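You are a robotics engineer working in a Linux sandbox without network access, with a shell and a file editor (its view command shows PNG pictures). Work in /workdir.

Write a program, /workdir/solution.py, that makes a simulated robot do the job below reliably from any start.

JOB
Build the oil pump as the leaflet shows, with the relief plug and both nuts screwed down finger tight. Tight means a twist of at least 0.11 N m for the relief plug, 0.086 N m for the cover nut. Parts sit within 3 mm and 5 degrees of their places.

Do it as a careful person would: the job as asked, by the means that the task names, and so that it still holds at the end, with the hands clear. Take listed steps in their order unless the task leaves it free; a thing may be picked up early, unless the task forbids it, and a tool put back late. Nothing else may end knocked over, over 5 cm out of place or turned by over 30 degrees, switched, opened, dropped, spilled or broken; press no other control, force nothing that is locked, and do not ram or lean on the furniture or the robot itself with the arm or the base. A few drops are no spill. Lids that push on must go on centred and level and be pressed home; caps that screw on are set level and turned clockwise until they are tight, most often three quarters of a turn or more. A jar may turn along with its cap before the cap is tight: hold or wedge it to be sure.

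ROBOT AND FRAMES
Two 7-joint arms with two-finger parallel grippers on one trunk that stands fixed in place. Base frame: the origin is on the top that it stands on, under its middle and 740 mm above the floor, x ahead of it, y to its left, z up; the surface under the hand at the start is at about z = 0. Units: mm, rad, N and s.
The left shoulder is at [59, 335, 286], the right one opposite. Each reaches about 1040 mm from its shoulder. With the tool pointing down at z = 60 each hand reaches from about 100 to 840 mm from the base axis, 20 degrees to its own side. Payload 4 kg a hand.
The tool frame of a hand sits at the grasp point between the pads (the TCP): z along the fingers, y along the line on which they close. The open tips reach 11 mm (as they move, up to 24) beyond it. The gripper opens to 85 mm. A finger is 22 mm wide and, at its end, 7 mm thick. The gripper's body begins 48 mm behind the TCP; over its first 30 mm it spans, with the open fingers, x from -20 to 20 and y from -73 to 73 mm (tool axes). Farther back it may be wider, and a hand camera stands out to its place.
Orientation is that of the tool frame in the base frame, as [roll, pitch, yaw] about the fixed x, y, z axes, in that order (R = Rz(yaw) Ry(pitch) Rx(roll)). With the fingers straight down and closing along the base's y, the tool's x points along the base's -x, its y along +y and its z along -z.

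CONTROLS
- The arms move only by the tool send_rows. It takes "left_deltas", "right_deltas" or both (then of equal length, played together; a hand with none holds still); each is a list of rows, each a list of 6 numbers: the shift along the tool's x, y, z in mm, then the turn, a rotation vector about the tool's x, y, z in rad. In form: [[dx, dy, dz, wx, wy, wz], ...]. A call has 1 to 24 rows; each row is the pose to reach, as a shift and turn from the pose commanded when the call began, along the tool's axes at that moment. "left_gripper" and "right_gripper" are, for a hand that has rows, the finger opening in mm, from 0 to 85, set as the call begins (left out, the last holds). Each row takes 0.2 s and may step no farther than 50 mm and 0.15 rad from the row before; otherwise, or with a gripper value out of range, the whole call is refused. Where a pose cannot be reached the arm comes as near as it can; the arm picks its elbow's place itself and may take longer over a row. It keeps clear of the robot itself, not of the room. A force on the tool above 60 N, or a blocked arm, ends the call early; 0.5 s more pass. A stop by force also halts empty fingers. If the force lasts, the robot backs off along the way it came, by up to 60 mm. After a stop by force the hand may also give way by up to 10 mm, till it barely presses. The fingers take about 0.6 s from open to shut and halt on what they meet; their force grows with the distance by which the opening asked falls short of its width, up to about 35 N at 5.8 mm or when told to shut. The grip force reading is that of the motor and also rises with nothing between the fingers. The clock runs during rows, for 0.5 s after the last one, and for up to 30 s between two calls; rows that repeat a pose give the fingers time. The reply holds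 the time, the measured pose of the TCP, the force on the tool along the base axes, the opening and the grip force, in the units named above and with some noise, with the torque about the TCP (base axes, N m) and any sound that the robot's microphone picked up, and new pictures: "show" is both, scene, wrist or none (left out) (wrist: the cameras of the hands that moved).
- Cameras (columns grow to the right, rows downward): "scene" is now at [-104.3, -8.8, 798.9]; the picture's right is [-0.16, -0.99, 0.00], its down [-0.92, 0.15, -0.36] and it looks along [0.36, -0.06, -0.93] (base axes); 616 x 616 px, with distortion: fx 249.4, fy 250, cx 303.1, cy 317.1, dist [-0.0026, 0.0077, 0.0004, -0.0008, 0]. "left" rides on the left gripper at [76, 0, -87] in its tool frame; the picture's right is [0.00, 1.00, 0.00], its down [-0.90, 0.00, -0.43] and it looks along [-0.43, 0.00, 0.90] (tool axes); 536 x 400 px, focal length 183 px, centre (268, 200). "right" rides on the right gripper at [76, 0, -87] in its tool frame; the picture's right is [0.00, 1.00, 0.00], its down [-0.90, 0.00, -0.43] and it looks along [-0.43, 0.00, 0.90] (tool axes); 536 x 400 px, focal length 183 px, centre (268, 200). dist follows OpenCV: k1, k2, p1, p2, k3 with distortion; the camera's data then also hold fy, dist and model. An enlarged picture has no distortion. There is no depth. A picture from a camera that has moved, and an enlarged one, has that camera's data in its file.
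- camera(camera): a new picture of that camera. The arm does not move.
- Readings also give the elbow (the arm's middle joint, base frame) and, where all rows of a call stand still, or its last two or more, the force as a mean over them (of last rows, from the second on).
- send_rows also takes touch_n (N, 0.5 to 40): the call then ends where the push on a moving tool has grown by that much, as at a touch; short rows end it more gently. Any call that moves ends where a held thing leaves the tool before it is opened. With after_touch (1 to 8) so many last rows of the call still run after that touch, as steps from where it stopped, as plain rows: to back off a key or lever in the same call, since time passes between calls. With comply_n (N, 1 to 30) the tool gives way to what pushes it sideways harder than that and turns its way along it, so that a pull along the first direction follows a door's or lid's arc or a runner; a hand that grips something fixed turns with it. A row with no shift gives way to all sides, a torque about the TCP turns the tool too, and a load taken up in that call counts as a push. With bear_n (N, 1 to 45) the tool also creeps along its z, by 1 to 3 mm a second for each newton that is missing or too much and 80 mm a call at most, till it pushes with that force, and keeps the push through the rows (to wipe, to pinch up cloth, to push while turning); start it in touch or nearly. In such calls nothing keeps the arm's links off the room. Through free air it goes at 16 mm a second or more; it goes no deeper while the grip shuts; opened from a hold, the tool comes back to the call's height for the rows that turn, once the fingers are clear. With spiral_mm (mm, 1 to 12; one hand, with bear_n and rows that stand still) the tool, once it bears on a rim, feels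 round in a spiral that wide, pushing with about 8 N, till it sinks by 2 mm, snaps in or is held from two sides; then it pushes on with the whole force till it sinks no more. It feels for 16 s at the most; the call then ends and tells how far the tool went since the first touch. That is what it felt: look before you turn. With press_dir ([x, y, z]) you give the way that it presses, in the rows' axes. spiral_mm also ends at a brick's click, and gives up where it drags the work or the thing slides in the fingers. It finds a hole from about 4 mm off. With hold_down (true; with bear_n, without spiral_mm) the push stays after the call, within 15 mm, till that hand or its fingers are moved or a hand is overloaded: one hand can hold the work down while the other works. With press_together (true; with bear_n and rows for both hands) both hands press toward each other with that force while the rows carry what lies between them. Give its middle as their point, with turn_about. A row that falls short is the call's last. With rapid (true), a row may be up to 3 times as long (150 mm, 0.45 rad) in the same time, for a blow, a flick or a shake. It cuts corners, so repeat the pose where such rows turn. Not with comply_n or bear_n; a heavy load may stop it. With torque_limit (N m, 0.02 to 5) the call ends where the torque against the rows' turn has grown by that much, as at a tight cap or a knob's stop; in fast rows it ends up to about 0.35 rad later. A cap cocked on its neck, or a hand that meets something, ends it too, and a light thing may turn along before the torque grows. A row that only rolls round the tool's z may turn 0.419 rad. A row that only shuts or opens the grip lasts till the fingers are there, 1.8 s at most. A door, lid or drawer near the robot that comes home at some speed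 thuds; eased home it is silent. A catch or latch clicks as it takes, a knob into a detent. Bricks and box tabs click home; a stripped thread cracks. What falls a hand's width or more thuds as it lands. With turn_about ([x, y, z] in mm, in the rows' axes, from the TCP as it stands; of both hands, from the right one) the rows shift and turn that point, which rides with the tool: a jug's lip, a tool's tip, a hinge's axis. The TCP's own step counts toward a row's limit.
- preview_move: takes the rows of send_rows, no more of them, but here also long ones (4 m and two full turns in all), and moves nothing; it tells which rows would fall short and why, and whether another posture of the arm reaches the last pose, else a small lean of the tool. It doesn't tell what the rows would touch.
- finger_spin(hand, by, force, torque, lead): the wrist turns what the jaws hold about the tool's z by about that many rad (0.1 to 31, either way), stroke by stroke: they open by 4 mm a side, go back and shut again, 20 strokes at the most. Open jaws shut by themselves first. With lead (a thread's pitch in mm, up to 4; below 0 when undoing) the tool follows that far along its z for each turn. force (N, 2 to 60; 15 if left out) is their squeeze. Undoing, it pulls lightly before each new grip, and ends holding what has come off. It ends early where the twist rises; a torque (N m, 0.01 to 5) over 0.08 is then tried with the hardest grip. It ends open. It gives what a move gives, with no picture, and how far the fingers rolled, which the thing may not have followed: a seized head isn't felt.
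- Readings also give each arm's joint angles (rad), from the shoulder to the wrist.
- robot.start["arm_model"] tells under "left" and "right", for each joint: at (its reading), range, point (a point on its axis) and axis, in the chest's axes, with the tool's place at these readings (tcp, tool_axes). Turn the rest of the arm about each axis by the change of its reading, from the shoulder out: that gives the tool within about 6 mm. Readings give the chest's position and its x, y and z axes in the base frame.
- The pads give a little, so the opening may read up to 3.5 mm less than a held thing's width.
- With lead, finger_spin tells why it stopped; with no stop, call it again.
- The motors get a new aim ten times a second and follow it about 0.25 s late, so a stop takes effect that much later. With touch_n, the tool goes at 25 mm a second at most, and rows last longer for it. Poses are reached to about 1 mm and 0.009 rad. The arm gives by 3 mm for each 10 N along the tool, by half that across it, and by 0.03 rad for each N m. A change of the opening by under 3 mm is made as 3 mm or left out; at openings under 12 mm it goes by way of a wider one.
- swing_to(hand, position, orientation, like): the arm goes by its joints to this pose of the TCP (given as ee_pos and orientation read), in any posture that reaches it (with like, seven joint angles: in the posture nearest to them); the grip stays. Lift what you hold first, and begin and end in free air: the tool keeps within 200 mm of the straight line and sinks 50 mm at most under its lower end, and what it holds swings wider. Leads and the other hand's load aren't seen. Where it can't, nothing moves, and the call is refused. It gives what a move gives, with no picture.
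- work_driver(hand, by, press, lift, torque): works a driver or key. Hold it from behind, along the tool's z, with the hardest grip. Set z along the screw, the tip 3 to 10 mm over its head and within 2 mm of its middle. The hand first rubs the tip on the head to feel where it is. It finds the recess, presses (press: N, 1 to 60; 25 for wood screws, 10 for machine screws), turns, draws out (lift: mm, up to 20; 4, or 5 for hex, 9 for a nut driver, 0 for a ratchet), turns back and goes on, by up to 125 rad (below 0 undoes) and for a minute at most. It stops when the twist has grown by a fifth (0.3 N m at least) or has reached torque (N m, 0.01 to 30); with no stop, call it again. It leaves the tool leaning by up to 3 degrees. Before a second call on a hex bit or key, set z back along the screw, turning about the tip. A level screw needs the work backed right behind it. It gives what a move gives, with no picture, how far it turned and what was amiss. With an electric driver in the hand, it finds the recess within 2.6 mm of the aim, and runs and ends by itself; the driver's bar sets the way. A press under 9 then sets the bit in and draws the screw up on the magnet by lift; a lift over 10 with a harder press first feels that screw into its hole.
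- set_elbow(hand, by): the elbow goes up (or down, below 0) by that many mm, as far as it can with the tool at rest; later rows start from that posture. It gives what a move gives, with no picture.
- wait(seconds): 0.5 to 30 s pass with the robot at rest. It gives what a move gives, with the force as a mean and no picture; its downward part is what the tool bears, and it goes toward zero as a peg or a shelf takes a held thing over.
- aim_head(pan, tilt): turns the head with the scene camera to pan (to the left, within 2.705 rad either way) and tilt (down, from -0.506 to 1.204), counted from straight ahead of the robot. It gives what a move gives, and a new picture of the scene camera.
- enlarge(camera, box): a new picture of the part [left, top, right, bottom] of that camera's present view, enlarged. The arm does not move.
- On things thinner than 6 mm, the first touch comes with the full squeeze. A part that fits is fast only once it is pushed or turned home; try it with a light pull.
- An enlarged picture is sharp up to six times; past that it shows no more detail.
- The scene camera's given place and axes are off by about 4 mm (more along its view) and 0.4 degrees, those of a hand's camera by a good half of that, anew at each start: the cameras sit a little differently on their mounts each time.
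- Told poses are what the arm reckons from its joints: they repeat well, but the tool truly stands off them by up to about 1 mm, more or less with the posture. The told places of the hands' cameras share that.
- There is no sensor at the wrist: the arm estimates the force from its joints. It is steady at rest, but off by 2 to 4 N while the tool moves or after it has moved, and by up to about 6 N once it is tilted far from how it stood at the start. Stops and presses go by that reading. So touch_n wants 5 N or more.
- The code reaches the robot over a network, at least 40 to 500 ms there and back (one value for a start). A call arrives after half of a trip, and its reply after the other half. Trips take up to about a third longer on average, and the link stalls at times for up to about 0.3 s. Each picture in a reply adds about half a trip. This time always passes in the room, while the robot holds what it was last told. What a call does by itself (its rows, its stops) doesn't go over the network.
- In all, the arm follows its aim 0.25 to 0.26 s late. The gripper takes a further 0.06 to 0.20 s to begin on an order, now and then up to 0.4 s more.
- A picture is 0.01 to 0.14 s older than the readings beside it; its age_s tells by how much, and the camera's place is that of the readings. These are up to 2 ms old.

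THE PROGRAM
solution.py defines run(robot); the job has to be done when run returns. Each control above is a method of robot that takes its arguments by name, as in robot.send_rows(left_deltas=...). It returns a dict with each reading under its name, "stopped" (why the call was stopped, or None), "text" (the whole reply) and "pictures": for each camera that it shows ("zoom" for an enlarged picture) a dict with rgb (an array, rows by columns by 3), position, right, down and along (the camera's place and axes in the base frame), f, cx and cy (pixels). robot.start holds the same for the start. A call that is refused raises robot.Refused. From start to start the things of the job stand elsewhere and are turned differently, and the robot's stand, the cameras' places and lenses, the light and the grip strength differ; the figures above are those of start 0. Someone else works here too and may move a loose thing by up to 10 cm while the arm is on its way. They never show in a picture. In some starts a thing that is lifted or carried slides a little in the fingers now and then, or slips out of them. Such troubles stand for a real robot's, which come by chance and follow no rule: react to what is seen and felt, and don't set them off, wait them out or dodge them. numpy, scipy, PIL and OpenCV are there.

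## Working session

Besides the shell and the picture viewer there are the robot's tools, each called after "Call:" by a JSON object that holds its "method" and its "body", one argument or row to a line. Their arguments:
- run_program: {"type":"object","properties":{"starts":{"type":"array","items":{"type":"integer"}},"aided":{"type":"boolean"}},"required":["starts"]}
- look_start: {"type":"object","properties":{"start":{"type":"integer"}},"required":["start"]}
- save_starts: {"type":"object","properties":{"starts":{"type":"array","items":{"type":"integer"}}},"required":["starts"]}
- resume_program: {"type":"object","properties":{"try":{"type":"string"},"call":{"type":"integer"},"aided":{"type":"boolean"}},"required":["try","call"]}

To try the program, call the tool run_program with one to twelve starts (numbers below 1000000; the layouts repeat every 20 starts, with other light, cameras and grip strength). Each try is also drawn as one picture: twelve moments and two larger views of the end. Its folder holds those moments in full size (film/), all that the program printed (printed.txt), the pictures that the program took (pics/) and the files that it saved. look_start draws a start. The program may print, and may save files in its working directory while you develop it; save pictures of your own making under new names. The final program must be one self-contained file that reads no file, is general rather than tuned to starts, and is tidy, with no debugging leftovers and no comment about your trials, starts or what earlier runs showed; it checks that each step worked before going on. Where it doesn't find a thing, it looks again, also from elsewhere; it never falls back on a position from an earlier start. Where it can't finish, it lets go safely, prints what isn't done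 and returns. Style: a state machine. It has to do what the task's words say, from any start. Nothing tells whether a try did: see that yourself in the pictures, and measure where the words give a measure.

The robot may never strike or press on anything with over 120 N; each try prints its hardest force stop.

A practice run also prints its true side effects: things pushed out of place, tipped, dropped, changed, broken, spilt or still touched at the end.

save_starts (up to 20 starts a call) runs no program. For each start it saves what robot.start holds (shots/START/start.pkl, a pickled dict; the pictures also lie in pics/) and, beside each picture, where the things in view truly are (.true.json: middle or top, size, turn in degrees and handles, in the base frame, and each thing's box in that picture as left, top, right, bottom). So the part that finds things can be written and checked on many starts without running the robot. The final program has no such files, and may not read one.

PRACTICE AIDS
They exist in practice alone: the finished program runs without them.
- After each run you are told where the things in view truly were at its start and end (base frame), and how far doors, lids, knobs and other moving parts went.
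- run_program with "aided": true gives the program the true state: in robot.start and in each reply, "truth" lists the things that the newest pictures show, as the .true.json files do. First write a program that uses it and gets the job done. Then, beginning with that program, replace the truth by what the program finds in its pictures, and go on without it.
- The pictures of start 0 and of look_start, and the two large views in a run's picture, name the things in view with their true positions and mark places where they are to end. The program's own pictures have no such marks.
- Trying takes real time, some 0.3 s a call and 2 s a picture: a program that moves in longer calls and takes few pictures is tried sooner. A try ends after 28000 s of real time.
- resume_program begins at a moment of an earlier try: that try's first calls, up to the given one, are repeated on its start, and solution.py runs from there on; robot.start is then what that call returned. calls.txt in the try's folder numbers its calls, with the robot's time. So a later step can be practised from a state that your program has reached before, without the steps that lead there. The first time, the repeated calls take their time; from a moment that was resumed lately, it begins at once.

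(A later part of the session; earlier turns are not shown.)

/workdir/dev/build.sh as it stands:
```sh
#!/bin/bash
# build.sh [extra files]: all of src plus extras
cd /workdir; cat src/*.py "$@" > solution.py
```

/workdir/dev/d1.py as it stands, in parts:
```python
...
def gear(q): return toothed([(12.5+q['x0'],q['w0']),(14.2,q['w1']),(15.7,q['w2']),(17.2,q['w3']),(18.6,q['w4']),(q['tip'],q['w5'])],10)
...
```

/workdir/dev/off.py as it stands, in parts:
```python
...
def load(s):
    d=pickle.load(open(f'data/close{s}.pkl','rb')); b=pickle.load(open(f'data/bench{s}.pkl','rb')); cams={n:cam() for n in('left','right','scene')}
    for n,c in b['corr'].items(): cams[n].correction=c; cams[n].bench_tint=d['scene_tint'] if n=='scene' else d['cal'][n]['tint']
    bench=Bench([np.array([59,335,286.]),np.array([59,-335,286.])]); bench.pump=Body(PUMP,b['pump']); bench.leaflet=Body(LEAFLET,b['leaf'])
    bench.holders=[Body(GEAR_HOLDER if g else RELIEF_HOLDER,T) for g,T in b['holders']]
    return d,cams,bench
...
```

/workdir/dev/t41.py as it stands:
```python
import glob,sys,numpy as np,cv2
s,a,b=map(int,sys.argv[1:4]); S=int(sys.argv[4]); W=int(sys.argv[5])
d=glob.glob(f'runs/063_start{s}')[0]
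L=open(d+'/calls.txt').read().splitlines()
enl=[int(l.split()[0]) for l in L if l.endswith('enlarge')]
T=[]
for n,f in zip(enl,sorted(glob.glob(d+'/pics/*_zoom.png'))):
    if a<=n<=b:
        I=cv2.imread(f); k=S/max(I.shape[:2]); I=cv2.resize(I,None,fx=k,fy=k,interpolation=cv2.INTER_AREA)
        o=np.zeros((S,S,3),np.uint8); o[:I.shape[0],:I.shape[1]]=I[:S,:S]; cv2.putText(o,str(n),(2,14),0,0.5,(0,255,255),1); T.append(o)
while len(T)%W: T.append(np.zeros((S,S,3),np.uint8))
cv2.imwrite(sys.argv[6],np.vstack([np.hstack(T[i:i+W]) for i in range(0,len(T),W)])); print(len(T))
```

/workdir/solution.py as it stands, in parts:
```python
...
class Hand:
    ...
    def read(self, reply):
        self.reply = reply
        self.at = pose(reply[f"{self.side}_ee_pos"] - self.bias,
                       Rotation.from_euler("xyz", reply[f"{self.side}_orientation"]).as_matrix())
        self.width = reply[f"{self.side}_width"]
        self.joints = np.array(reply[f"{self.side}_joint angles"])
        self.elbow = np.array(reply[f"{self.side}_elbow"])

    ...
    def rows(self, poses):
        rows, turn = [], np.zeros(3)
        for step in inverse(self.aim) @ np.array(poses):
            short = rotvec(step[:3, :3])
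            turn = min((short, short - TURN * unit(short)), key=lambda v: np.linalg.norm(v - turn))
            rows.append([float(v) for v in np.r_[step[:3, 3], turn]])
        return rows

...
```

Call:
{"method": "run_program", "body": {
  "starts": [301,308,310],
  "aided": true
}}

```text
start 301: the program ran to its end; ended at 1137 s after 358 calls; force stops 0; side effects: none; picture: runs/069_start301/film.png
truly, at the start (base frame, mm): drive gear middle [188.0, 139.0, 43.0], turned -167.0 degrees; idler gear middle [257.0, 270.0, 13.0], turned 82.0 degrees; relief plunger middle [193.0, -364.0, 10.0], turned 67.0 degrees; relief spring middle [230.0, -210.0, 16.0], turned 49.0 degrees; pump cover middle [427.0, 234.0, 14.0], turned -90.0 degrees; relief plug middle [413.0, -75.0, 11.0], turned 134.0 degrees; cover nut middle [321.0, -270.0, 16.0], turned -61.0 degrees; cover nut middle [389.0, -209.0, 6.0], turned 160.0 degrees; leaflet middle [610.0, -227.0, 133.0], turned -93.0 degrees; relief valve holder middle [326.0, -330.0, 11.0], turned -95.0 degrees; oil filter middle [680.0, 330.0, 55.0], turned -90.0 degrees; pump gear holder middle [295.0, 145.0, 13.0], turned -90.0 degrees
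truly, at the end (base frame, mm): drive gear middle [300.0, -53.0, 61.0], turned 166.0 degrees; pump cover middle [301.0, -71.0, 71.0], turned -90.0 degrees; relief plug middle [366.0, -70.0, 82.0], turned 135.0 degrees; cover nut middle [276.0, -18.0, 71.0], turned -73.0 degrees; cover nut middle [324.0, -122.0, 71.0], turned 153.0 degrees
Trouble: the relief plunger is not where it was
0.19/6.283/ 0.19/6.283/ 0.19/6.283/ 0.19/2.478/the twist at
0.28/6.283/ 0.28/6.283/ 0.28/6.283/ 0.28/6.283/ 0.28/6.283/ 0.28/2.932/the twist at
0.28/6.283/ 0.28/6.283/ 0.28/6.283/ 0.28/6.283/ 0.28/6.283/ 0.28/6.283/ 0.11/0.035/the twist at
The pump is built.

start 308: the program ran to its end; ended at 1193 s after 401 calls; force stops 0; side effects: none; picture: runs/069_start308/film.png
truly, at the start (base frame, mm): drive gear middle [172.0, 167.0, 43.0], turned 22.0 degrees; idler gear middle [241.0, 344.0, 23.0], turned 3.0 degrees; relief plunger middle [431.0, 46.0, 10.0], turned -13.0 degrees; relief spring middle [247.0, 145.0, 16.0], turned 69.0 degrees; pump cover middle [558.0, 195.0, 14.0], turned -154.0 degrees; relief plug middle [297.0, -290.0, 11.0], turned 95.0 degrees; cover nut middle [402.0, -276.0, 6.0], turned -126.0 degrees; cover nut middle [385.0, -225.0, 6.0], turned -75.0 degrees; leaflet middle [605.0, -199.0, 133.0], turned -95.0 degrees; relief valve holder middle [295.0, -185.0, 11.0], turned -90.0 degrees; oil filter middle [680.0, 430.0, 55.0], turned -90.0 degrees; pump gear holder middle [213.0, 270.0, 13.0], turned -69.0 degrees; engine oil bottle middle [670.0, 550.0, 112.0], turned -82.0 degrees
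truly, at the end (base frame, mm): drive gear middle [300.0, 47.0, 61.0], turned -1.0 degrees; idler gear middle [300.0, 13.0, 45.0], turned -16.0 degrees; relief plunger middle [366.0, 30.0, 28.0], turned 1.0 degrees; relief spring middle [366.0, 29.0, 54.0], turned 61.0 degrees; pump cover middle [300.0, 31.0, 71.0], turned -90.0 degrees; relief plug middle [366.0, 30.0, 82.0], turned 150.0 degrees; cover nut middle [324.0, -22.0, 71.0], turned -101.0 degrees; cover nut middle [276.0, 82.0, 71.0], turned -43.0 degrees
Trouble: the relief plug is not where it was
0.19/6.283/ 0.19/6.283/ 0.19/6.283/ 0.19/2.601/the twist at
0.28/6.283/ 0.28/6.283/ 0.28/6.283/ 0.28/6.283/ 0.28/6.283/ 0.28/2.827/the twist at
0.28/6.283/ 0.28/6.283/ 0.28/6.283/ 0.28/6.283/ 0.28/6.283/ 0.28/2.758/the twist at
The pump is built.

start 310: the program ran to its end; ended at 1100 s after 347 calls; force stops 0; side effects: none; picture: runs/069_start310/film.png
truly, at the start (base frame, mm): drive gear middle [322.0, 161.0, 53.0], turned -27.0 degrees; idler gear middle [194.0, 133.0, 13.0], turned -117.0 degrees; relief plunger middle [457.0, -179.0, 10.0], turned -162.0 degrees; relief spring middle [199.0, -150.0, 16.0], turned 178.0 degrees; pump cover middle [601.0, 189.0, 14.0], turned 25.0 degrees; relief plug middle [307.0, -181.0, 11.0], turned -104.0 degrees; cover nut middle [458.0, -122.0, 6.0], turned -113.0 degrees; cover nut middle [361.0, -130.0, 18.0], turned -144.0 degrees; leaflet middle [624.0, -165.0, 133.0], turned -87.0 degrees; pump gear holder middle [297.0, 151.0, 13.0], turned -85.0 degrees; relief valve holder middle [295.0, -285.0, 11.0], turned -90.0 degrees; oil filter middle [680.0, 330.0, 55.0], turned -90.0 degrees; engine oil bottle middle [670.0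, 450.0, 112.0], turned -82.0 degrees
truly, at the end (base frame, mm): drive gear middle [300.0, -53.0, 61.0], turned -36.0 degrees; idler gear middle [300.0, -87.0, 45.0], turned -161.0 degrees; relief plunger middle [366.0, -70.0, 28.0], turned -163.0 degrees; relief spring middle [367.0, -71.0, 54.0], turned -159.0 degrees; pump cover middle [300.0, -70.0, 71.0], turned -90.0 degrees; relief plug middle [366.0, -70.0, 82.0], turned -75.0 degrees; cover nut middle [324.0, -122.0, 71.0], turned -115.0 degrees; cover nut middle [276.0, -18.0, 71.0], turned -146.0 degrees
0.19/6.283/ 0.19/6.283/ 0.19/6.283/ 0.19/2.566/the twist at
0.28/6.283/ 0.28/6.283/ 0.28/6.283/ 0.28/6.283/ 0.28/6.283/ 0.28/2.985/the twist at
0.28/6.283/ 0.28/6.283/ 0.28/6.283/ 0.28/6.283/ 0.28/6.283/ 0.28/2.601/the twist at
The pump is built.
```

```bash
cd /workdir && dev/build.sh && awk 'length>120' solution.py | wc -l && diff solution.py dev/final_candidate_4.py; cp solution.py dev/final_candidate_5.py
```

```text
0
1771d1770
< STILL_TIGHT = 0.75  # this share of a step's twist is still more than the job asks for
2143,2144c2142
<             slipping = (turns - 2) * step.lead > way  # it has had turns enough, so the grip is too weak
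<             ended = hand.spin(TURN, step.lead, step.torque * (STILL_TIGHT if slipping else 1))
---
>             ended = hand.spin(TURN, step.lead, step.torque)
```

Call:
{"method": "run_program", "body": {
  "starts": [312,313,314,315,316,317,318,319,320,321,322,323]
}}

```text
start 312: the program ran to its end; ended at 1067 s after 336 calls; force stops 0; side effects: none; picture: runs/070_start312/film.png
truly, at the start (base frame, mm): drive gear middle [184.0, 423.0, 43.0], turned 47.0 degrees; idler gear middle [474.0, 201.0, 13.0], turned 158.0 degrees; relief plunger middle [391.0, -201.0, 10.0], turned -116.0 degrees; relief spring middle [428.0, 30.0, 16.0], turned 164.0 degrees; pump cover middle [486.0, 366.0, 14.0], turned 158.0 degrees; relief plug middle [318.0, -188.0, 11.0], turned -68.0 degrees; cover nut middle [203.0, -149.0, 6.0], turned 102.0 degrees; cover nut middle [182.0, -45.0, 6.0], turned -123.0 degrees; leaflet middle [561.0, -88.0, 133.0], turned -88.0 degrees; relief valve holder middle [298.0, -87.0, 11.0], turned -93.0 degrees; oil filter middle [680.0, 530.0, 55.0], turned -90.0 degrees; pump gear holder middle [297.0, 370.0, 13.0], turned -57.0 degrees; engine oil bottle middle [670.0, 650.0, 112.0], turned -82.0 degrees
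truly, at the end (base frame, mm): drive gear middle [300.0, 147.0, 61.0], turned 21.0 degrees; idler gear middle [300.0, 113.0, 45.0], turned 177.0 degrees; relief spring middle [366.0, 129.0, 54.0], turned 173.0 degrees; pump cover middle [301.0, 130.0, 71.0], turned -90.0 degrees; relief plug middle [366.0, 130.0, 82.0], turned -43.0 degrees; cover nut middle [324.0, 78.0, 71.0], turned 125.0 degrees; cover nut middle [276.0, 182.0, 71.0], turned -101.0 degrees
The pump is built.

start 313: the program ran to its end; ended at 1384 s after 458 calls; force stops 0; side effects: none; picture: runs/070_start313/film.png
truly, at the start (base frame, mm): drive gear middle [152.0, -219.0, 43.0], turned -173.0 degrees; idler gear middle [194.0, -56.0, 13.0], turned 77.0 degrees; relief plunger middle [226.0, -254.0, 10.0], turned -6.0 degrees; relief spring middle [446.0, -417.0, 26.0], turned 129.0 degrees; pump cover middle [180.0, 133.0, 14.0], turned -163.0 degrees; relief plug middle [614.0, -417.0, 11.0], turned -70.0 degrees; cover nut middle [336.0, -259.0, 18.0], turned -147.0 degrees; cover nut middle [582.0, -391.0, 6.0], turned 34.0 degrees; relief valve holder middle [416.0, -413.0, 11.0], turned -11.0 degrees; leaflet middle [653.0, -117.0, 133.0], turned -37.0 degrees
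truly, at the end (base frame, mm): drive gear middle [321.0, -179.0, 61.0], turned -151.0 degrees; idler gear middle [344.0, -203.0, 45.0], turned 79.0 degrees; relief plunger middle [379.0, -144.0, 28.0], turned 0.0 degrees; relief spring middle [379.0, -145.0, 54.0], turned -179.0 degrees; pump cover middle [333.0, -191.0, 71.0], turned -45.0 degrees; relief plug middle [379.0, -144.0, 82.0], turned -30.0 degrees; cover nut middle [279.0, -171.0, 71.0], turned -39.0 degrees; cover nut middle [386.0, -211.0, 71.0], turned 49.0 degrees; engine oil bottle middle [226.0, 438.0, 112.0], turned -37.0 degrees; copper grease can middle [64.0, 601.0, 108.0], turned -60.0 degrees; brake fluid bottle middle [0.0, 679.0, 88.0], turned -45.0 degrees; oil filter middle [318.0, 361.0, 55.0], turned -45.0 degrees
Trouble: the relief plug is not where it was
The pump is built.

start 314: the program ran to its end; ended at 1086 s after 341 calls; force stops 0; side effects: none; picture: runs/070_start314/film.png
truly, at the start (base frame, mm): drive gear middle [349.0, 157.0, 43.0], turned -169.0 degrees; idler gear middle [313.0, 421.0, 23.0], turned -153.0 degrees; relief plunger middle [80.0, 101.0, 10.0], turned 99.0 degrees; relief spring middle [188.0, -32.0, 16.0], turned 103.0 degrees; pump cover middle [438.0, 399.0, 14.0], turned -7.0 degrees; relief plug middle [145.0, 35.0, 11.0], turned 19.0 degrees; cover nut middle [190.0, 229.0, 6.0], turned 91.0 degrees; cover nut middle [340.0, -30.0, 16.0], turned -64.0 degrees; leaflet middle [556.0, -102.0, 133.0], turned -93.0 degrees; relief valve holder middle [316.0, -97.0, 11.0], turned -110.0 degrees; oil filter middle [630.0, 530.0, 55.0], turned -90.0 degrees; engine oil bottle middle [620.0, 650.0, 112.0], turned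 -82.0 degrees; pump gear holder middle [282.0, 346.0, 13.0], turned -95.0 degrees
truly, at the end (base frame, mm): drive gear middle [250.0, 147.0, 61.0], turned -165.0 degrees; idler gear middle [250.0, 113.0, 45.0], turned 111.0 degrees; relief spring middle [315.0, 130.0, 54.0], turned 87.0 degrees; pump cover middle [250.0, 130.0, 71.0], turned -89.0 degrees; relief plug middle [316.0, 130.0, 82.0], turned 0.0 degrees; cover nut middle [226.0, 182.0, 71.0], turned 94.0 degrees; cover nut middle [274.0, 78.0, 71.0], turned -25.0 degrees
The pump is built.

start 315: the program ran to its end; ended at 1344 s after 482 calls; force stops 0; side effects: none; picture: runs/070_start315/film.png
truly, at the start (base frame, mm): drive gear middle [348.0, 113.0, 55.0], turned 140.0 degrees; idler gear middle [193.0, 271.0, 13.0], turned -149.0 degrees; relief plunger middle [214.0, 15.0, 10.0], turned -145.0 degrees; relief spring middle [273.0, -27.0, 28.0], turned -60.0 degrees; pump cover middle [544.0, 296.0, 14.0], turned 162.0 degrees; relief plug middle [508.0, -169.0, 11.0], turned -99.0 degrees; cover nut middle [437.0, -227.0, 18.0], turned 86.0 degrees; cover nut middle [360.0, 5.0, 18.0], turned 161.0 degrees; leaflet middle [627.0, -119.0, 133.0], turned -90.0 degrees; relief valve holder middle [408.0, -216.0, 11.0], turned -70.0 degrees; pump gear holder middle [295.0, 245.0, 13.0], turned -90.0 degrees
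truly, at the end (base frame, mm): drive gear middle [300.0, 47.0, 61.0], turned 137.0 degrees; idler gear middle [300.0, 13.0, 45.0], turned 168.0 degrees; relief plunger middle [366.0, 30.0, 28.0], turned -155.0 degrees; pump cover middle [300.0, 30.0, 71.0], turned -90.0 degrees; relief plug middle [366.0, 30.0, 82.0], turned -29.0 degrees; cover nut middle [324.0, -22.0, 71.0], turned -26.0 degrees; cover nut middle [276.0, 82.0, 71.0], turned 170.0 degrees
Trouble: there is no way to take the cover nut as it lies
The pump is built.

start 316: the program ran to its end; ended at 1154 s after 359 calls; force stops 0; side effects: none; picture: runs/070_start316/film.png
truly, at the start (base frame, mm): drive gear middle [227.0, 210.0, 43.0], turned -17.0 degrees; idler gear middle [447.0, 163.0, 13.0], turned 107.0 degrees; relief plunger middle [351.0, -3.0, 10.0], turned 133.0 degrees; relief spring middle [382.0, -228.0, 16.0], turned -163.0 degrees; pump cover middle [517.0, 304.0, 14.0], turned -153.0 degrees; relief plug middle [226.0, -160.0, 11.0], turned -77.0 degrees; cover nut middle [140.0, -93.0, 16.0], turned -94.0 degrees; cover nut middle [222.0, 156.0, 6.0], turned 8.0 degrees; leaflet middle [595.0, -70.0, 133.0], turned -92.0 degrees; oil filter middle [680.0, 530.0, 55.0], turned -90.0 degrees; pump gear holder middle [295.0, 345.0, 13.0], turned -90.0 degrees; relief valve holder middle [184.0, -67.0, 11.0], turned -67.0 degrees; engine oil bottle middle [670.0, 650.0, 112.0], turned -82.0 degrees
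truly, at the end (base frame, mm): drive gear middle [300.0, 147.0, 61.0], turned -21.0 degrees; idler gear middle [300.0, 113.0, 45.0], turned 111.0 degrees; relief plunger middle [366.0, 130.0, 28.0], turned 159.0 degrees; pump cover middle [300.0, 130.0, 71.0], turned -90.0 degrees; relief plug middle [366.0, 130.0, 82.0], turned 32.0 degrees; cover nut middle [276.0, 182.0, 71.0], turned 33.0 degrees
Trouble: the cover nut is not where it was
The pump is built.

start 317: the program ran to its end; ended at 1203 s after 382 calls; force stops 0; side effects: none; picture: runs/070_start317/film.png
truly, at the start (base frame, mm): drive gear middle [169.0, 140.0, 43.0], turned -28.0 degrees; idler gear middle [288.0, 480.0, 13.0], turned 42.0 degrees; relief plunger middle [448.0, 70.0, 10.0], turned 119.0 degrees; relief spring middle [439.0, -94.0, 16.0], turned -53.0 degrees; pump cover middle [489.0, 374.0, 14.0], turned 42.0 degrees; relief plug middle [460.0, 147.0, 11.0], turned 45.0 degrees; cover nut middle [226.0, -199.0, 6.0], turned 54.0 degrees; cover nut middle [359.0, 199.0, 18.0], turned 157.0 degrees; leaflet middle [604.0, -14.0, 133.0], turned -92.0 degrees; relief valve holder middle [295.0, -85.0, 11.0], turned -90.0 degrees; oil filter middle [680.0, 530.0, 55.0], turned -90.0 degrees; pump gear holder middle [295.0, 345.0, 13.0], turned -90.0 degrees; engine oil bottle middle [670.0, 650.0, 112.0], turned -82.0 degrees; brake cleaner can middle [680.0, -400.0, 108.0], turned -70.0 degrees
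truly, at the end (base frame, mm): drive gear middle [300.0, 147.0, 61.0], turned -36.0 degrees; idler gear middle [300.0, 113.0, 45.0], turned -18.0 degrees; relief plunger middle [366.0, 130.0, 28.0], turned 130.0 degrees; relief spring middle [366.0, 130.0, 54.0], turned -51.0 degrees; pump cover middle [300.0, 130.0, 71.0], turned -90.0 degrees; relief plug middle [366.0, 130.0, 82.0], turned 30.0 degrees; cover nut middle [324.0, 78.0, 71.0], turned 63.0 degrees; cover nut middle [276.0, 182.0, 71.0], turned 154.0 degrees
Trouble: the cover nut is not where it was
The pump is built.

start 318: the program ran to its end; ended at 1578 s after 517 calls; force stops 0; side effects: none; picture: runs/070_start318/film.png
truly, at the start (base frame, mm): drive gear middle [348.0, 402.0, 19.0], turned -92.0 degrees; idler gear middle [253.0, 477.0, 23.0], turned -123.0 degrees; relief plunger middle [355.0, 305.0, 10.0], turned 72.0 degrees; relief spring middle [199.0, -113.0, 6.0], turned -10.0 degrees; pump cover middle [421.0, 462.0, 14.0], turned -102.0 degrees; relief plug middle [327.0, 237.0, 23.0], turned -1.0 degrees; cover nut middle [378.0, 206.0, 6.0], turned 29.0 degrees; cover nut middle [253.0, -156.0, 6.0], turned -34.0 degrees; leaflet middle [552.0, 143.0, 133.0], turned -84.0 degrees; oil filter middle [630.0, 580.0, 55.0], turned -90.0 degrees; engine oil bottle middle [620.0, 700.0, 112.0], turned -82.0 degrees; relief valve holder middle [164.0, -3.0, 11.0], turned -100.0 degrees; pump gear holder middle [217.0, 423.0, 13.0], turned -83.0 degrees
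truly, at the end (base frame, mm): drive gear middle [250.0, 197.0, 61.0], turned -109.0 degrees; idler gear middle [250.0, 163.0, 45.0], turned 162.0 degrees; relief plunger middle [316.0, 180.0, 28.0], turned 53.0 degrees; pump cover middle [251.0, 180.0, 71.0], turned -90.0 degrees; relief plug middle [316.0, 180.0, 82.0], turned 15.0 degrees; cover nut middle [274.0, 128.0, 71.0], turned 19.0 degrees; cover nut middle [226.0, 232.0, 71.0], turned -13.0 degrees; pump gear holder middle [217.0, 423.0, 13.0], turned -83.0 degrees
Trouble: the right hand was stopped on its way: stopped in row 12 (right hand): the held thing left the tool; the commanded pose is now the measured one
Trouble: the cover nut is not where it was
The pump is built.

start 319: the program ran to its end; ended at 1413 s after 447 calls; force stops 0; side effects: none; picture: runs/070_start319/film.png
truly, at the start (base frame, mm): drive gear middle [299.0, 281.0, 43.0], turned -134.0 degrees; idler gear middle [115.0, 188.0, 23.0], turned -39.0 degrees; relief plunger middle [403.0, -323.0, 10.0], turned -171.0 degrees; relief spring middle [463.0, 9.0, 16.0], turned -10.0 degrees; pump cover middle [460.0, 183.0, 14.0], turned 103.0 degrees; relief plug middle [342.0, -20.0, 23.0], turned -177.0 degrees; cover nut middle [426.0, -209.0, 6.0], turned 23.0 degrees; cover nut middle [191.0, -98.0, 6.0], turned 25.0 degrees; leaflet middle [609.0, -224.0, 133.0], turned -93.0 degrees; relief valve holder middle [295.0, -285.0, 11.0], turned -90.0 degrees; oil filter middle [680.0, 330.0, 55.0], turned -90.0 degrees; pump gear holder middle [159.0, 132.0, 13.0], turned -78.0 degrees; engine oil bottle middle [670.0, 450.0, 112.0], turned -82.0 degrees; brake cleaner can middle [680.0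, -600.0, 108.0], turned -70.0 degrees
truly, at the end (base frame, mm): drive gear middle [300.0, -53.0, 61.0], turned -159.0 degrees; relief plunger middle [366.0, -70.0, 29.0], turned -164.0 degrees; relief spring middle [366.0, -70.0, 55.0], turned -59.0 degrees; pump cover middle [300.0, -70.0, 71.0], turned -90.0 degrees; relief plug middle [366.0, -70.0, 82.0], turned -155.0 degrees; cover nut middle [324.0, -122.0, 71.0], turned 37.0 degrees; cover nut middle [276.0, -18.0, 71.0], turned 36.0 degrees
Trouble: the relief plunger is not home
Trouble: the relief spring is not home
Trouble: the relief plug is not home
Trouble: the relief plug does not come off
Trouble: the relief plug is not home
The pump is built.

start 320: the program ran to its end; ended at 1134 s after 361 calls; force stops 0; side effects: none; picture: runs/070_start320/film.png
truly, at the start (base frame, mm): drive gear middle [188.0, 187.0, 43.0], turned -170.0 degrees; idler gear middle [290.0, 37.0, 13.0], turned 164.0 degrees; relief plunger middle [183.0, -181.0, 10.0], turned -166.0 degrees; relief spring middle [440.0, -20.0, 16.0], turned 156.0 degrees; pump cover middle [540.0, 78.0, 14.0], turned 136.0 degrees; relief plug middle [375.0, -215.0, 11.0], turned -99.0 degrees; cover nut middle [165.0, 30.0, 6.0], turned -73.0 degrees; cover nut middle [376.0, -382.0, 6.0], turned -76.0 degrees; leaflet middle [581.0, -255.0, 133.0], turned -89.0 degrees; relief valve holder middle [295.0, -285.0, 11.0], turned -90.0 degrees; pump gear holder middle [272.0, 141.0, 13.0], turned -77.0 degrees; oil filter middle [680.0, 330.0, 55.0], turned -90.0 degrees
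truly, at the end (base frame, mm): drive gear middle [300.0, -53.0, 61.0], turned 166.0 degrees; idler gear middle [300.0, -87.0, 45.0], turned 140.0 degrees; relief plunger middle [366.0, -70.0, 28.0], turned -157.0 degrees; relief spring middle [366.0, -70.0, 54.0], turned 132.0 degrees; pump cover middle [300.0, -70.0, 71.0], turned -90.0 degrees; relief plug middle [366.0, -70.0, 82.0], turned -90.0 degrees; cover nut middle [324.0, -122.0, 71.0], turned -40.0 degrees; cover nut middle [276.0, -18.0, 71.0], turned -27.0 degrees
Trouble: the cover nut is not where it was
The pump is built.

start 321: the program ran to its end; ended at 1223 s after 371 calls; force stops 0; side effects: none; picture: runs/070_start321/film.png
truly, at the start (base frame, mm): drive gear middle [188.0, 139.0, 43.0], turned -167.0 degrees; idler gear middle [257.0, 270.0, 13.0], turned 82.0 degrees; relief plunger middle [193.0, -364.0, 10.0], turned 67.0 degrees; relief spring middle [230.0, -210.0, 16.0], turned 49.0 degrees; pump cover middle [427.0, 234.0, 14.0], turned -90.0 degrees; relief plug middle [413.0, -75.0, 11.0], turned 134.0 degrees; cover nut middle [321.0, -270.0, 16.0], turned -61.0 degrees; cover nut middle [389.0, -209.0, 6.0], turned 160.0 degrees; leaflet middle [611.0, -227.0, 133.0], turned -93.0 degrees; pump gear holder middle [295.0, 145.0, 13.0], turned -90.0 degrees; relief valve holder middle [326.0, -330.0, 11.0], turned -95.0 degrees; brake cleaner can middle [680.0, -600.0, 108.0], turned -70.0 degrees; oil filter middle [680.0, 330.0, 55.0], turned -90.0 degrees
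truly, at the end (base frame, mm): drive gear middle [300.0, -53.0, 61.0], turned 165.0 degrees; idler gear middle [300.0, -87.0, 45.0], turned 68.0 degrees; relief spring middle [366.0, -70.0, 54.0], turned 43.0 degrees; pump cover middle [300.0, -70.0, 71.0], turned -90.0 degrees; relief plug middle [366.0, -70.0, 82.0], turned -135.0 degrees; cover nut middle [276.0, -18.0, 71.0], turned -25.0 degrees; cover nut middle [324.0, -122.0, 71.0], turned 171.0 degrees
The pump is built.

start 322: the program ran to its end; ended at 1274 s after 436 calls; force stops 0; side effects: none; picture: runs/070_start322/film.png
truly, at the start (base frame, mm): drive gear middle [266.0, -237.0, 55.0], turned 78.0 degrees; idler gear middle [184.0, -84.0, 23.0], turned 99.0 degrees; relief plunger middle [445.0, -118.0, 10.0], turned 62.0 degrees; pump cover middle [393.0, 22.0, 14.0], turned -136.0 degrees; relief plug middle [312.0, -374.0, 21.0], turned 102.0 degrees; cover nut middle [397.0, -286.0, 6.0], turned 116.0 degrees; cover nut middle [432.0, -384.0, 6.0], turned 102.0 degrees; oil filter middle [680.0, 230.0, 55.0], turned -90.0 degrees; leaflet middle [613.0, -265.0, 133.0], turned -87.0 degrees; brake cleaner can middle [680.0, -700.0, 108.0], turned -70.0 degrees; relief valve holder middle [246.0, -416.0, 11.0], turned -107.0 degrees; engine oil bottle middle [670.0, 350.0, 112.0], turned -82.0 degrees
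truly, at the end (base frame, mm): drive gear middle [300.0, -153.0, 61.0], turned 87.0 degrees; relief plunger middle [366.0, -170.0, 28.0], turned 41.0 degrees; pump cover middle [299.0, -170.0, 71.0], turned -90.0 degrees; relief plug middle [366.0, -170.0, 82.0], turned 137.0 degrees; cover nut middle [276.0, -118.0, 71.0], turned 141.0 degrees; cover nut middle [324.0, -222.0, 71.0], turned 125.0 degrees; relief valve holder middle [246.0, -416.0, 11.0], turned -107.0 degrees
The pump is built.

start 323: the program ran to its end; ended at 1709 s after 569 calls; force stops 0; side effects: none; picture: runs/070_start323/film.png
truly, at the start (base frame, mm): drive gear middle [221.0, -193.0, 43.0], turned 60.0 degrees; idler gear middle [147.0, -58.0, 13.0], turned -161.0 degrees; relief plunger middle [426.0, -181.0, 10.0], turned 152.0 degrees; relief spring middle [353.0, -146.0, 28.0], turned -82.0 degrees; pump cover middle [422.0, 90.0, 14.0], turned 39.0 degrees; relief plug middle [375.0, -203.0, 23.0], turned -40.0 degrees; cover nut middle [361.0, -68.0, 6.0], turned -52.0 degrees; cover nut middle [196.0, -443.0, 6.0], turned -34.0 degrees; leaflet middle [594.0, -357.0, 133.0], turned -82.0 degrees; relief valve holder middle [295.0, -385.0, 11.0], turned -90.0 degrees; oil filter middle [680.0, 230.0, 55.0], turned -90.0 degrees; engine oil bottle middle [670.0, 350.0, 112.0], turned -82.0 degrees; pump gear holder middle [185.0, 28.0, 13.0], turned -55.0 degrees
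truly, at the end (base frame, mm): drive gear middle [300.0, -153.0, 61.0], turned 50.0 degrees; relief plunger middle [366.0, -170.0, 28.0], turned 171.0 degrees; relief spring middle [366.0, -170.0, 54.0], turned -96.0 degrees; pump cover middle [300.0, -171.0, 71.0], turned -90.0 degrees; relief plug middle [366.0, -170.0, 82.0], turned 1.0 degrees; cover nut middle [324.0, -222.0, 71.0], turned -71.0 degrees; cover nut middle [276.0, -118.0, 71.0], turned -55.0 degrees
Trouble: there is no way to take the relief spring as it lies
Trouble: the relief spring is not where it was
Trouble: the right hand was stopped on its way: stopped in row 17 (right hand): the held thing left the tool; the commanded pose is now the measured one
Trouble: the right hand was stopped on its way: stopped in row 9 (right hand): the held thing left the tool; the commanded pose is now the measured one
The pump is built.
```

```bash
cd /workdir && cmp solution.py runs/070_start319/solution.py && sed -i 's/runs\/063_start/runs\/070_start/' dev/t41.py && grep -n finger_spin runs/070_start319/calls.txt | cut -d: -f2 | tr '\n' ';'; echo; python dev/t41.py 319 205 385 190 8 dev/v319.png; python - <<'E'
import glob,numpy as np,cv2
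T=[]
for s in range(312,324):
    f=sorted(glob.glob(f'/workdir/runs/070_start{s}/pics/*_zoom.png'))
    # last wide look at the finished pump, from the film's final moment
    I=cv2.imread(sorted(glob.glob(f'/workdir/runs/070_start{s}/film/*.png'))[-1]); print(s,I.shape,end='; ')
E
python dev/t41.py 316 290 360 260 5 dev/v316.png
```

```text
290 572.1 s finger_spin;307 650.8 s finger_spin;308 682.2 s finger_spin;309 693.4 s finger_spin;310 707.8 s finger_spin;340 789.0 s finger_spin;342 825.7 s finger_spin;344 862.0 s finger_spin;346 889.6 s finger_spin;394 1003.9 s finger_spin;395 1035.6 s finger_spin;396 1067.2 s finger_spin;397 1098.7 s finger_spin;399 1131.8 s finger_spin;400 1164.1 s finger_spin;429 1244.9 s finger_spin;430 1276.2 s finger_spin;431 1307.2 s finger_spin;432 1338.9 s finger_spin;433 1370.2 s finger_spin;434 1395.9 s finger_spin;
32
312 (400, 640, 3); 313 (400, 640, 3); 314 (400, 640, 3); 315 (400, 640, 3); 316 (400, 640, 3); 317 (400, 640, 3); 318 (400, 640, 3); 319 (400, 640, 3); 320 (400, 640, 3); 321 (400, 640, 3); 322 (400, 640, 3); 323 (400, 640, 3); 15
```

View /workdir/dev/v319.png

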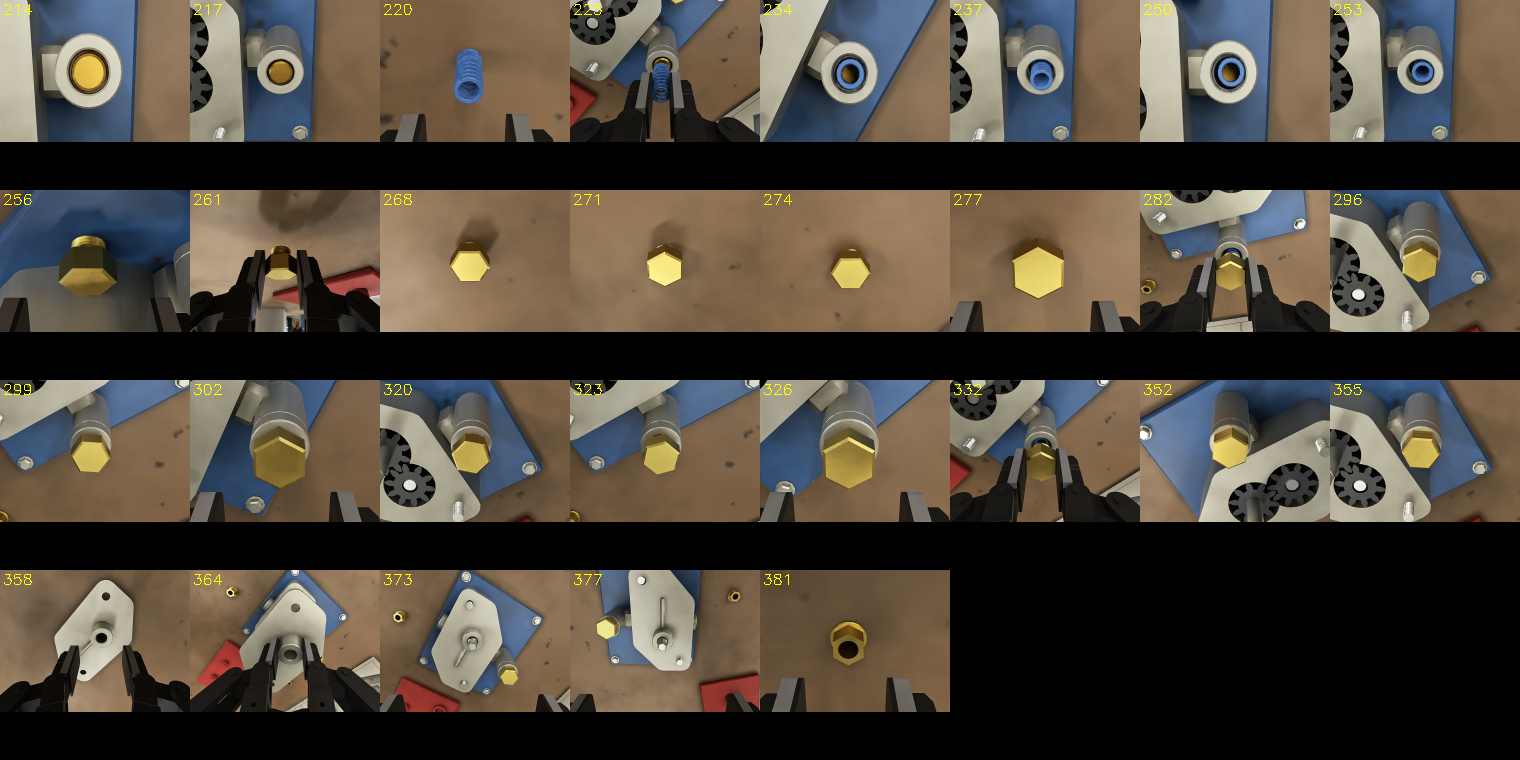

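View /workdir/dev/v316.png

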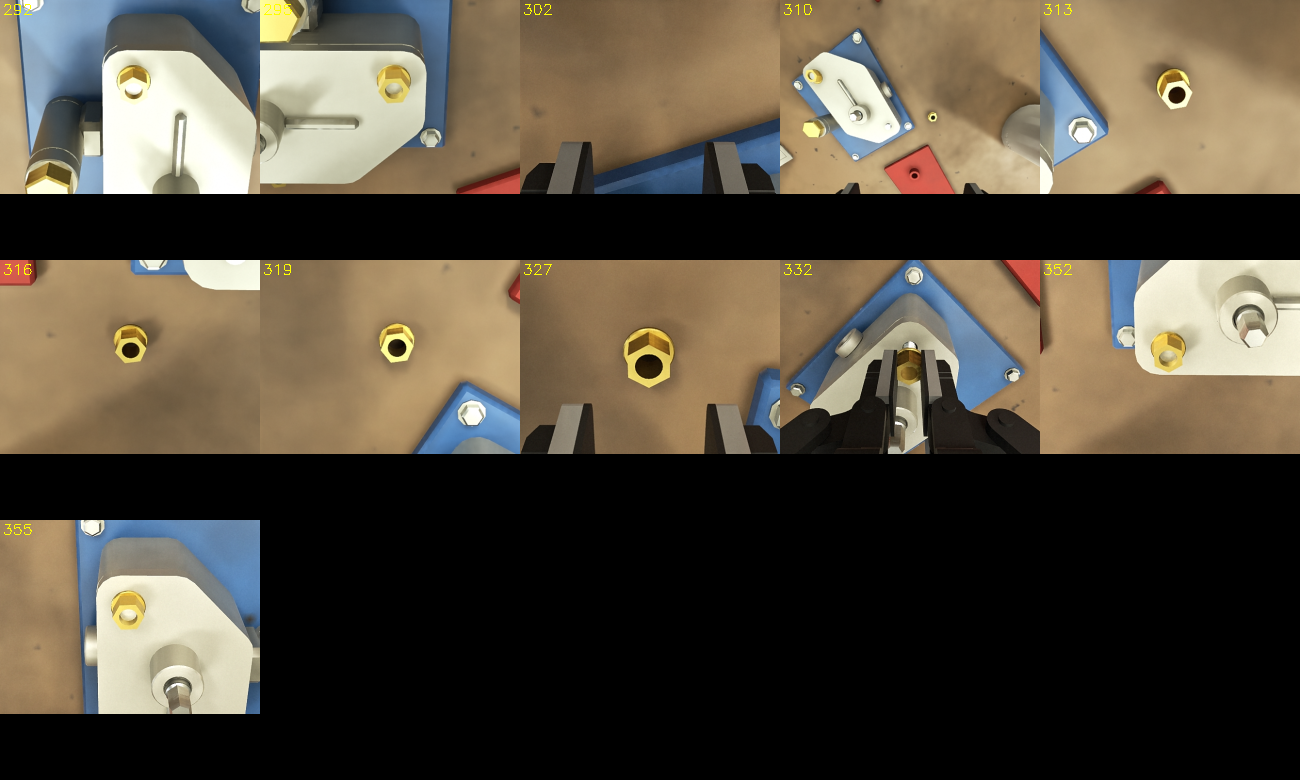

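```bash
cd /workdir && python - <<'E'
import json,glob,numpy as np,cv2
ends={312:((366,130),(300,130)),313:((379,-144),(333,-191)),314:((316,130),(250,130)),315:((366,30),(300,30)),316:((366,130),(300,130)),317:((366,130),(300,130)),318:((316,180),(250,180)),319:((366,-70),(300,-70)),320:((366,-70),(300,-70)),321:((366,-70),(300,-70)),322:((366,-170),(300,-170)),323:((366,-170),(300,-170))}
idler={s:(c[0],c[1]-17) for s,(t,c) in ends.items()}; idler[313]=(344,-203)
S=165; rows=[]
for s,(tw,c) in ends.items():
    d=f'runs/070_start{s}'; L=open(d+'/calls.txt').read().splitlines()
    spins=[int(l.split()[0]) for l in L if 'finger_spin' in l]; enl=[int(l.split()[0]) for l in L if l.endswith('enlarge')]
    tops=[];gear=[]
    for n,f in zip(enl,sorted(glob.glob(d+'/pics/*_zoom.json'))):
        j=json.load(open(f)); p=np.array(j['position']); R=np.array([j['right'],j['down'],j['along']])
        def proj(P,j=j,p=p,R=R):
            q=R@(np.array(P,float)-p); return np.array([j['f']*q[0]/q[2]+j['cx'],j['f']*q[1]/q[2]+j['cy']]),q[2]
        z=(n,f[:-4]+'png',proj,j); w=np.array([*tw,79.])-p
        if n<spins[0] and np.hypot(*w[:2])<0.2*-w[2] and -w[2]<260 and j['f']>600: tops.append(z)
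        u,dep=proj((*idler[s],55))
        if n<spins[0] and dep>0 and np.hypot(*(u-[268,200]))<45 and j['f']/dep>3: gear.append(z)
    def crop(z,P,r):
        n,im,proj,j=z; u,dep=proj(P); h=j['f']*r/dep
        o=cv2.warpAffine(cv2.imread(im),np.array([[S/2/h,0,S/2-u[0]*S/2/h],[0,S/2/h,S/2-u[1]*S/2/h]]),(S,S),flags=cv2.INTER_AREA); cv2.putText(o,f'{s}:{n}',(2,12),0,0.42,(0,255,255),1); return o
    blank=np.zeros((S,S,3),np.uint8)
    rows.append(np.hstack([crop(gear[-1],(*idler[s],55),34) if gear else blank]+[crop(z,(*tw,70),18) for z in (tops[-3 if s==319 else -2],tops[-1])]))
    print(s,len(spins),end='; ')
cv2.imwrite('dev/v.png',np.vstack([np.hstack(rows[i:i+3]) for i in range(0,12,3)]))
E
cmp solution.py runs/070_start312/solution.py && echo "final file = tested file"
```

```text
312 16; 313 16; 314 16; 315 16; 316 16; 317 16; 318 16; 319 21; 320 16; 321 16; 322 16; 323 16; final file = tested file
```

View /workdir/dev/v.png

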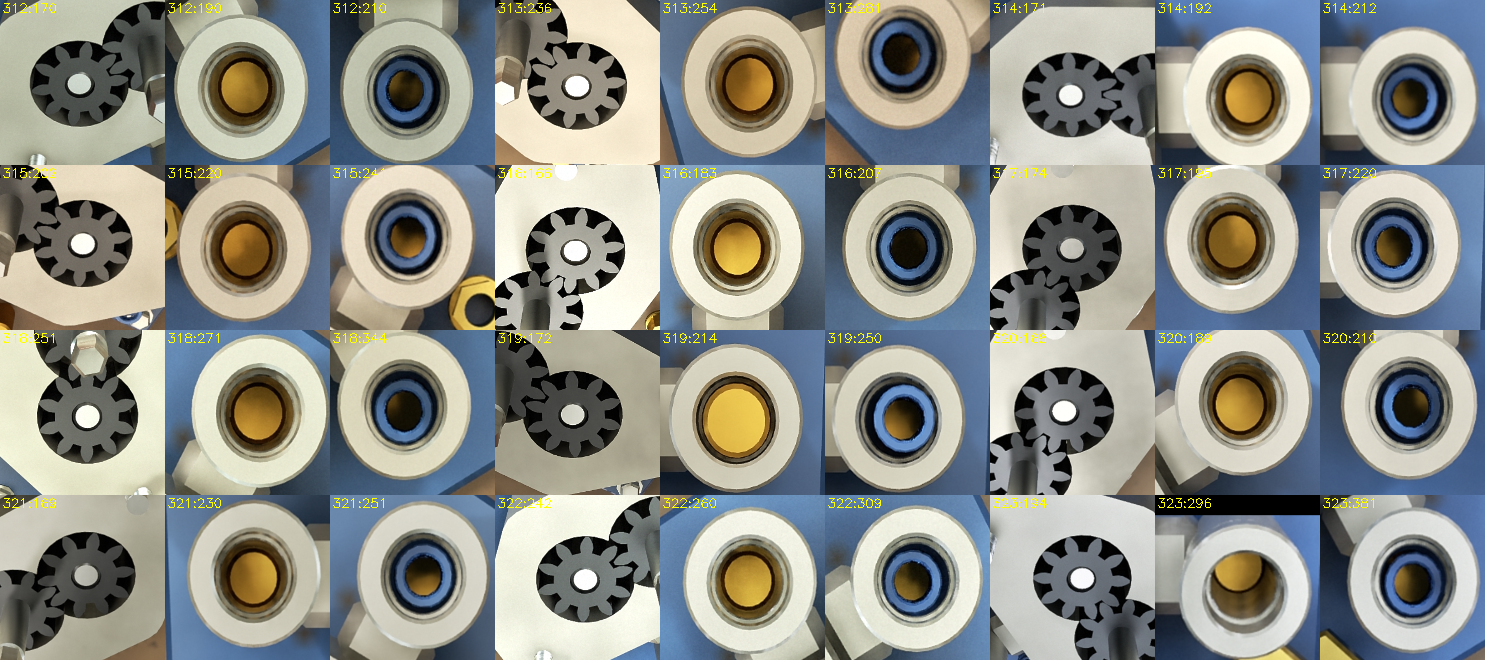

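View /workdir/runs/070_start316/film.png

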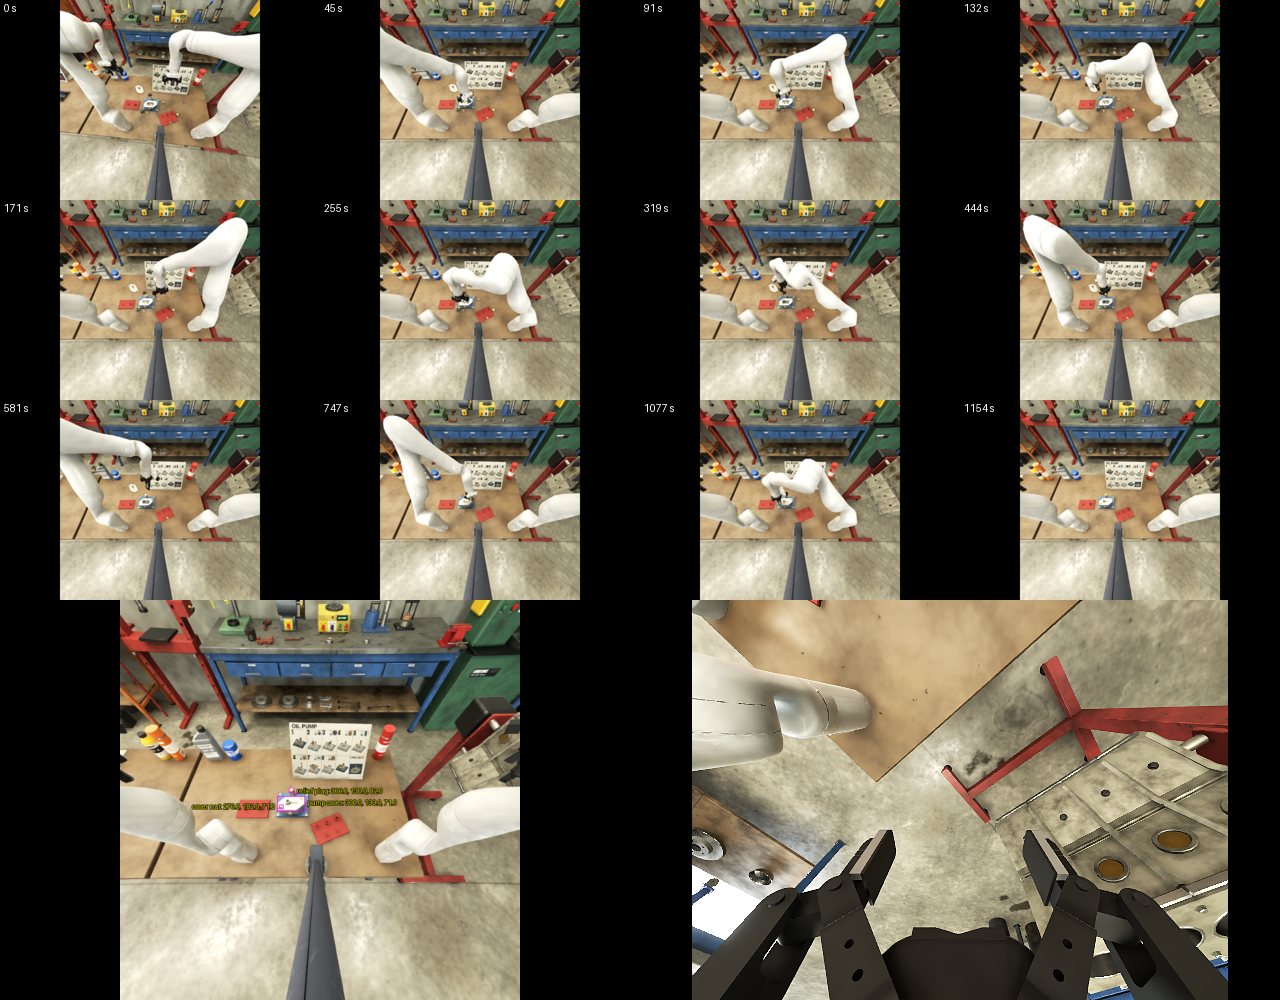

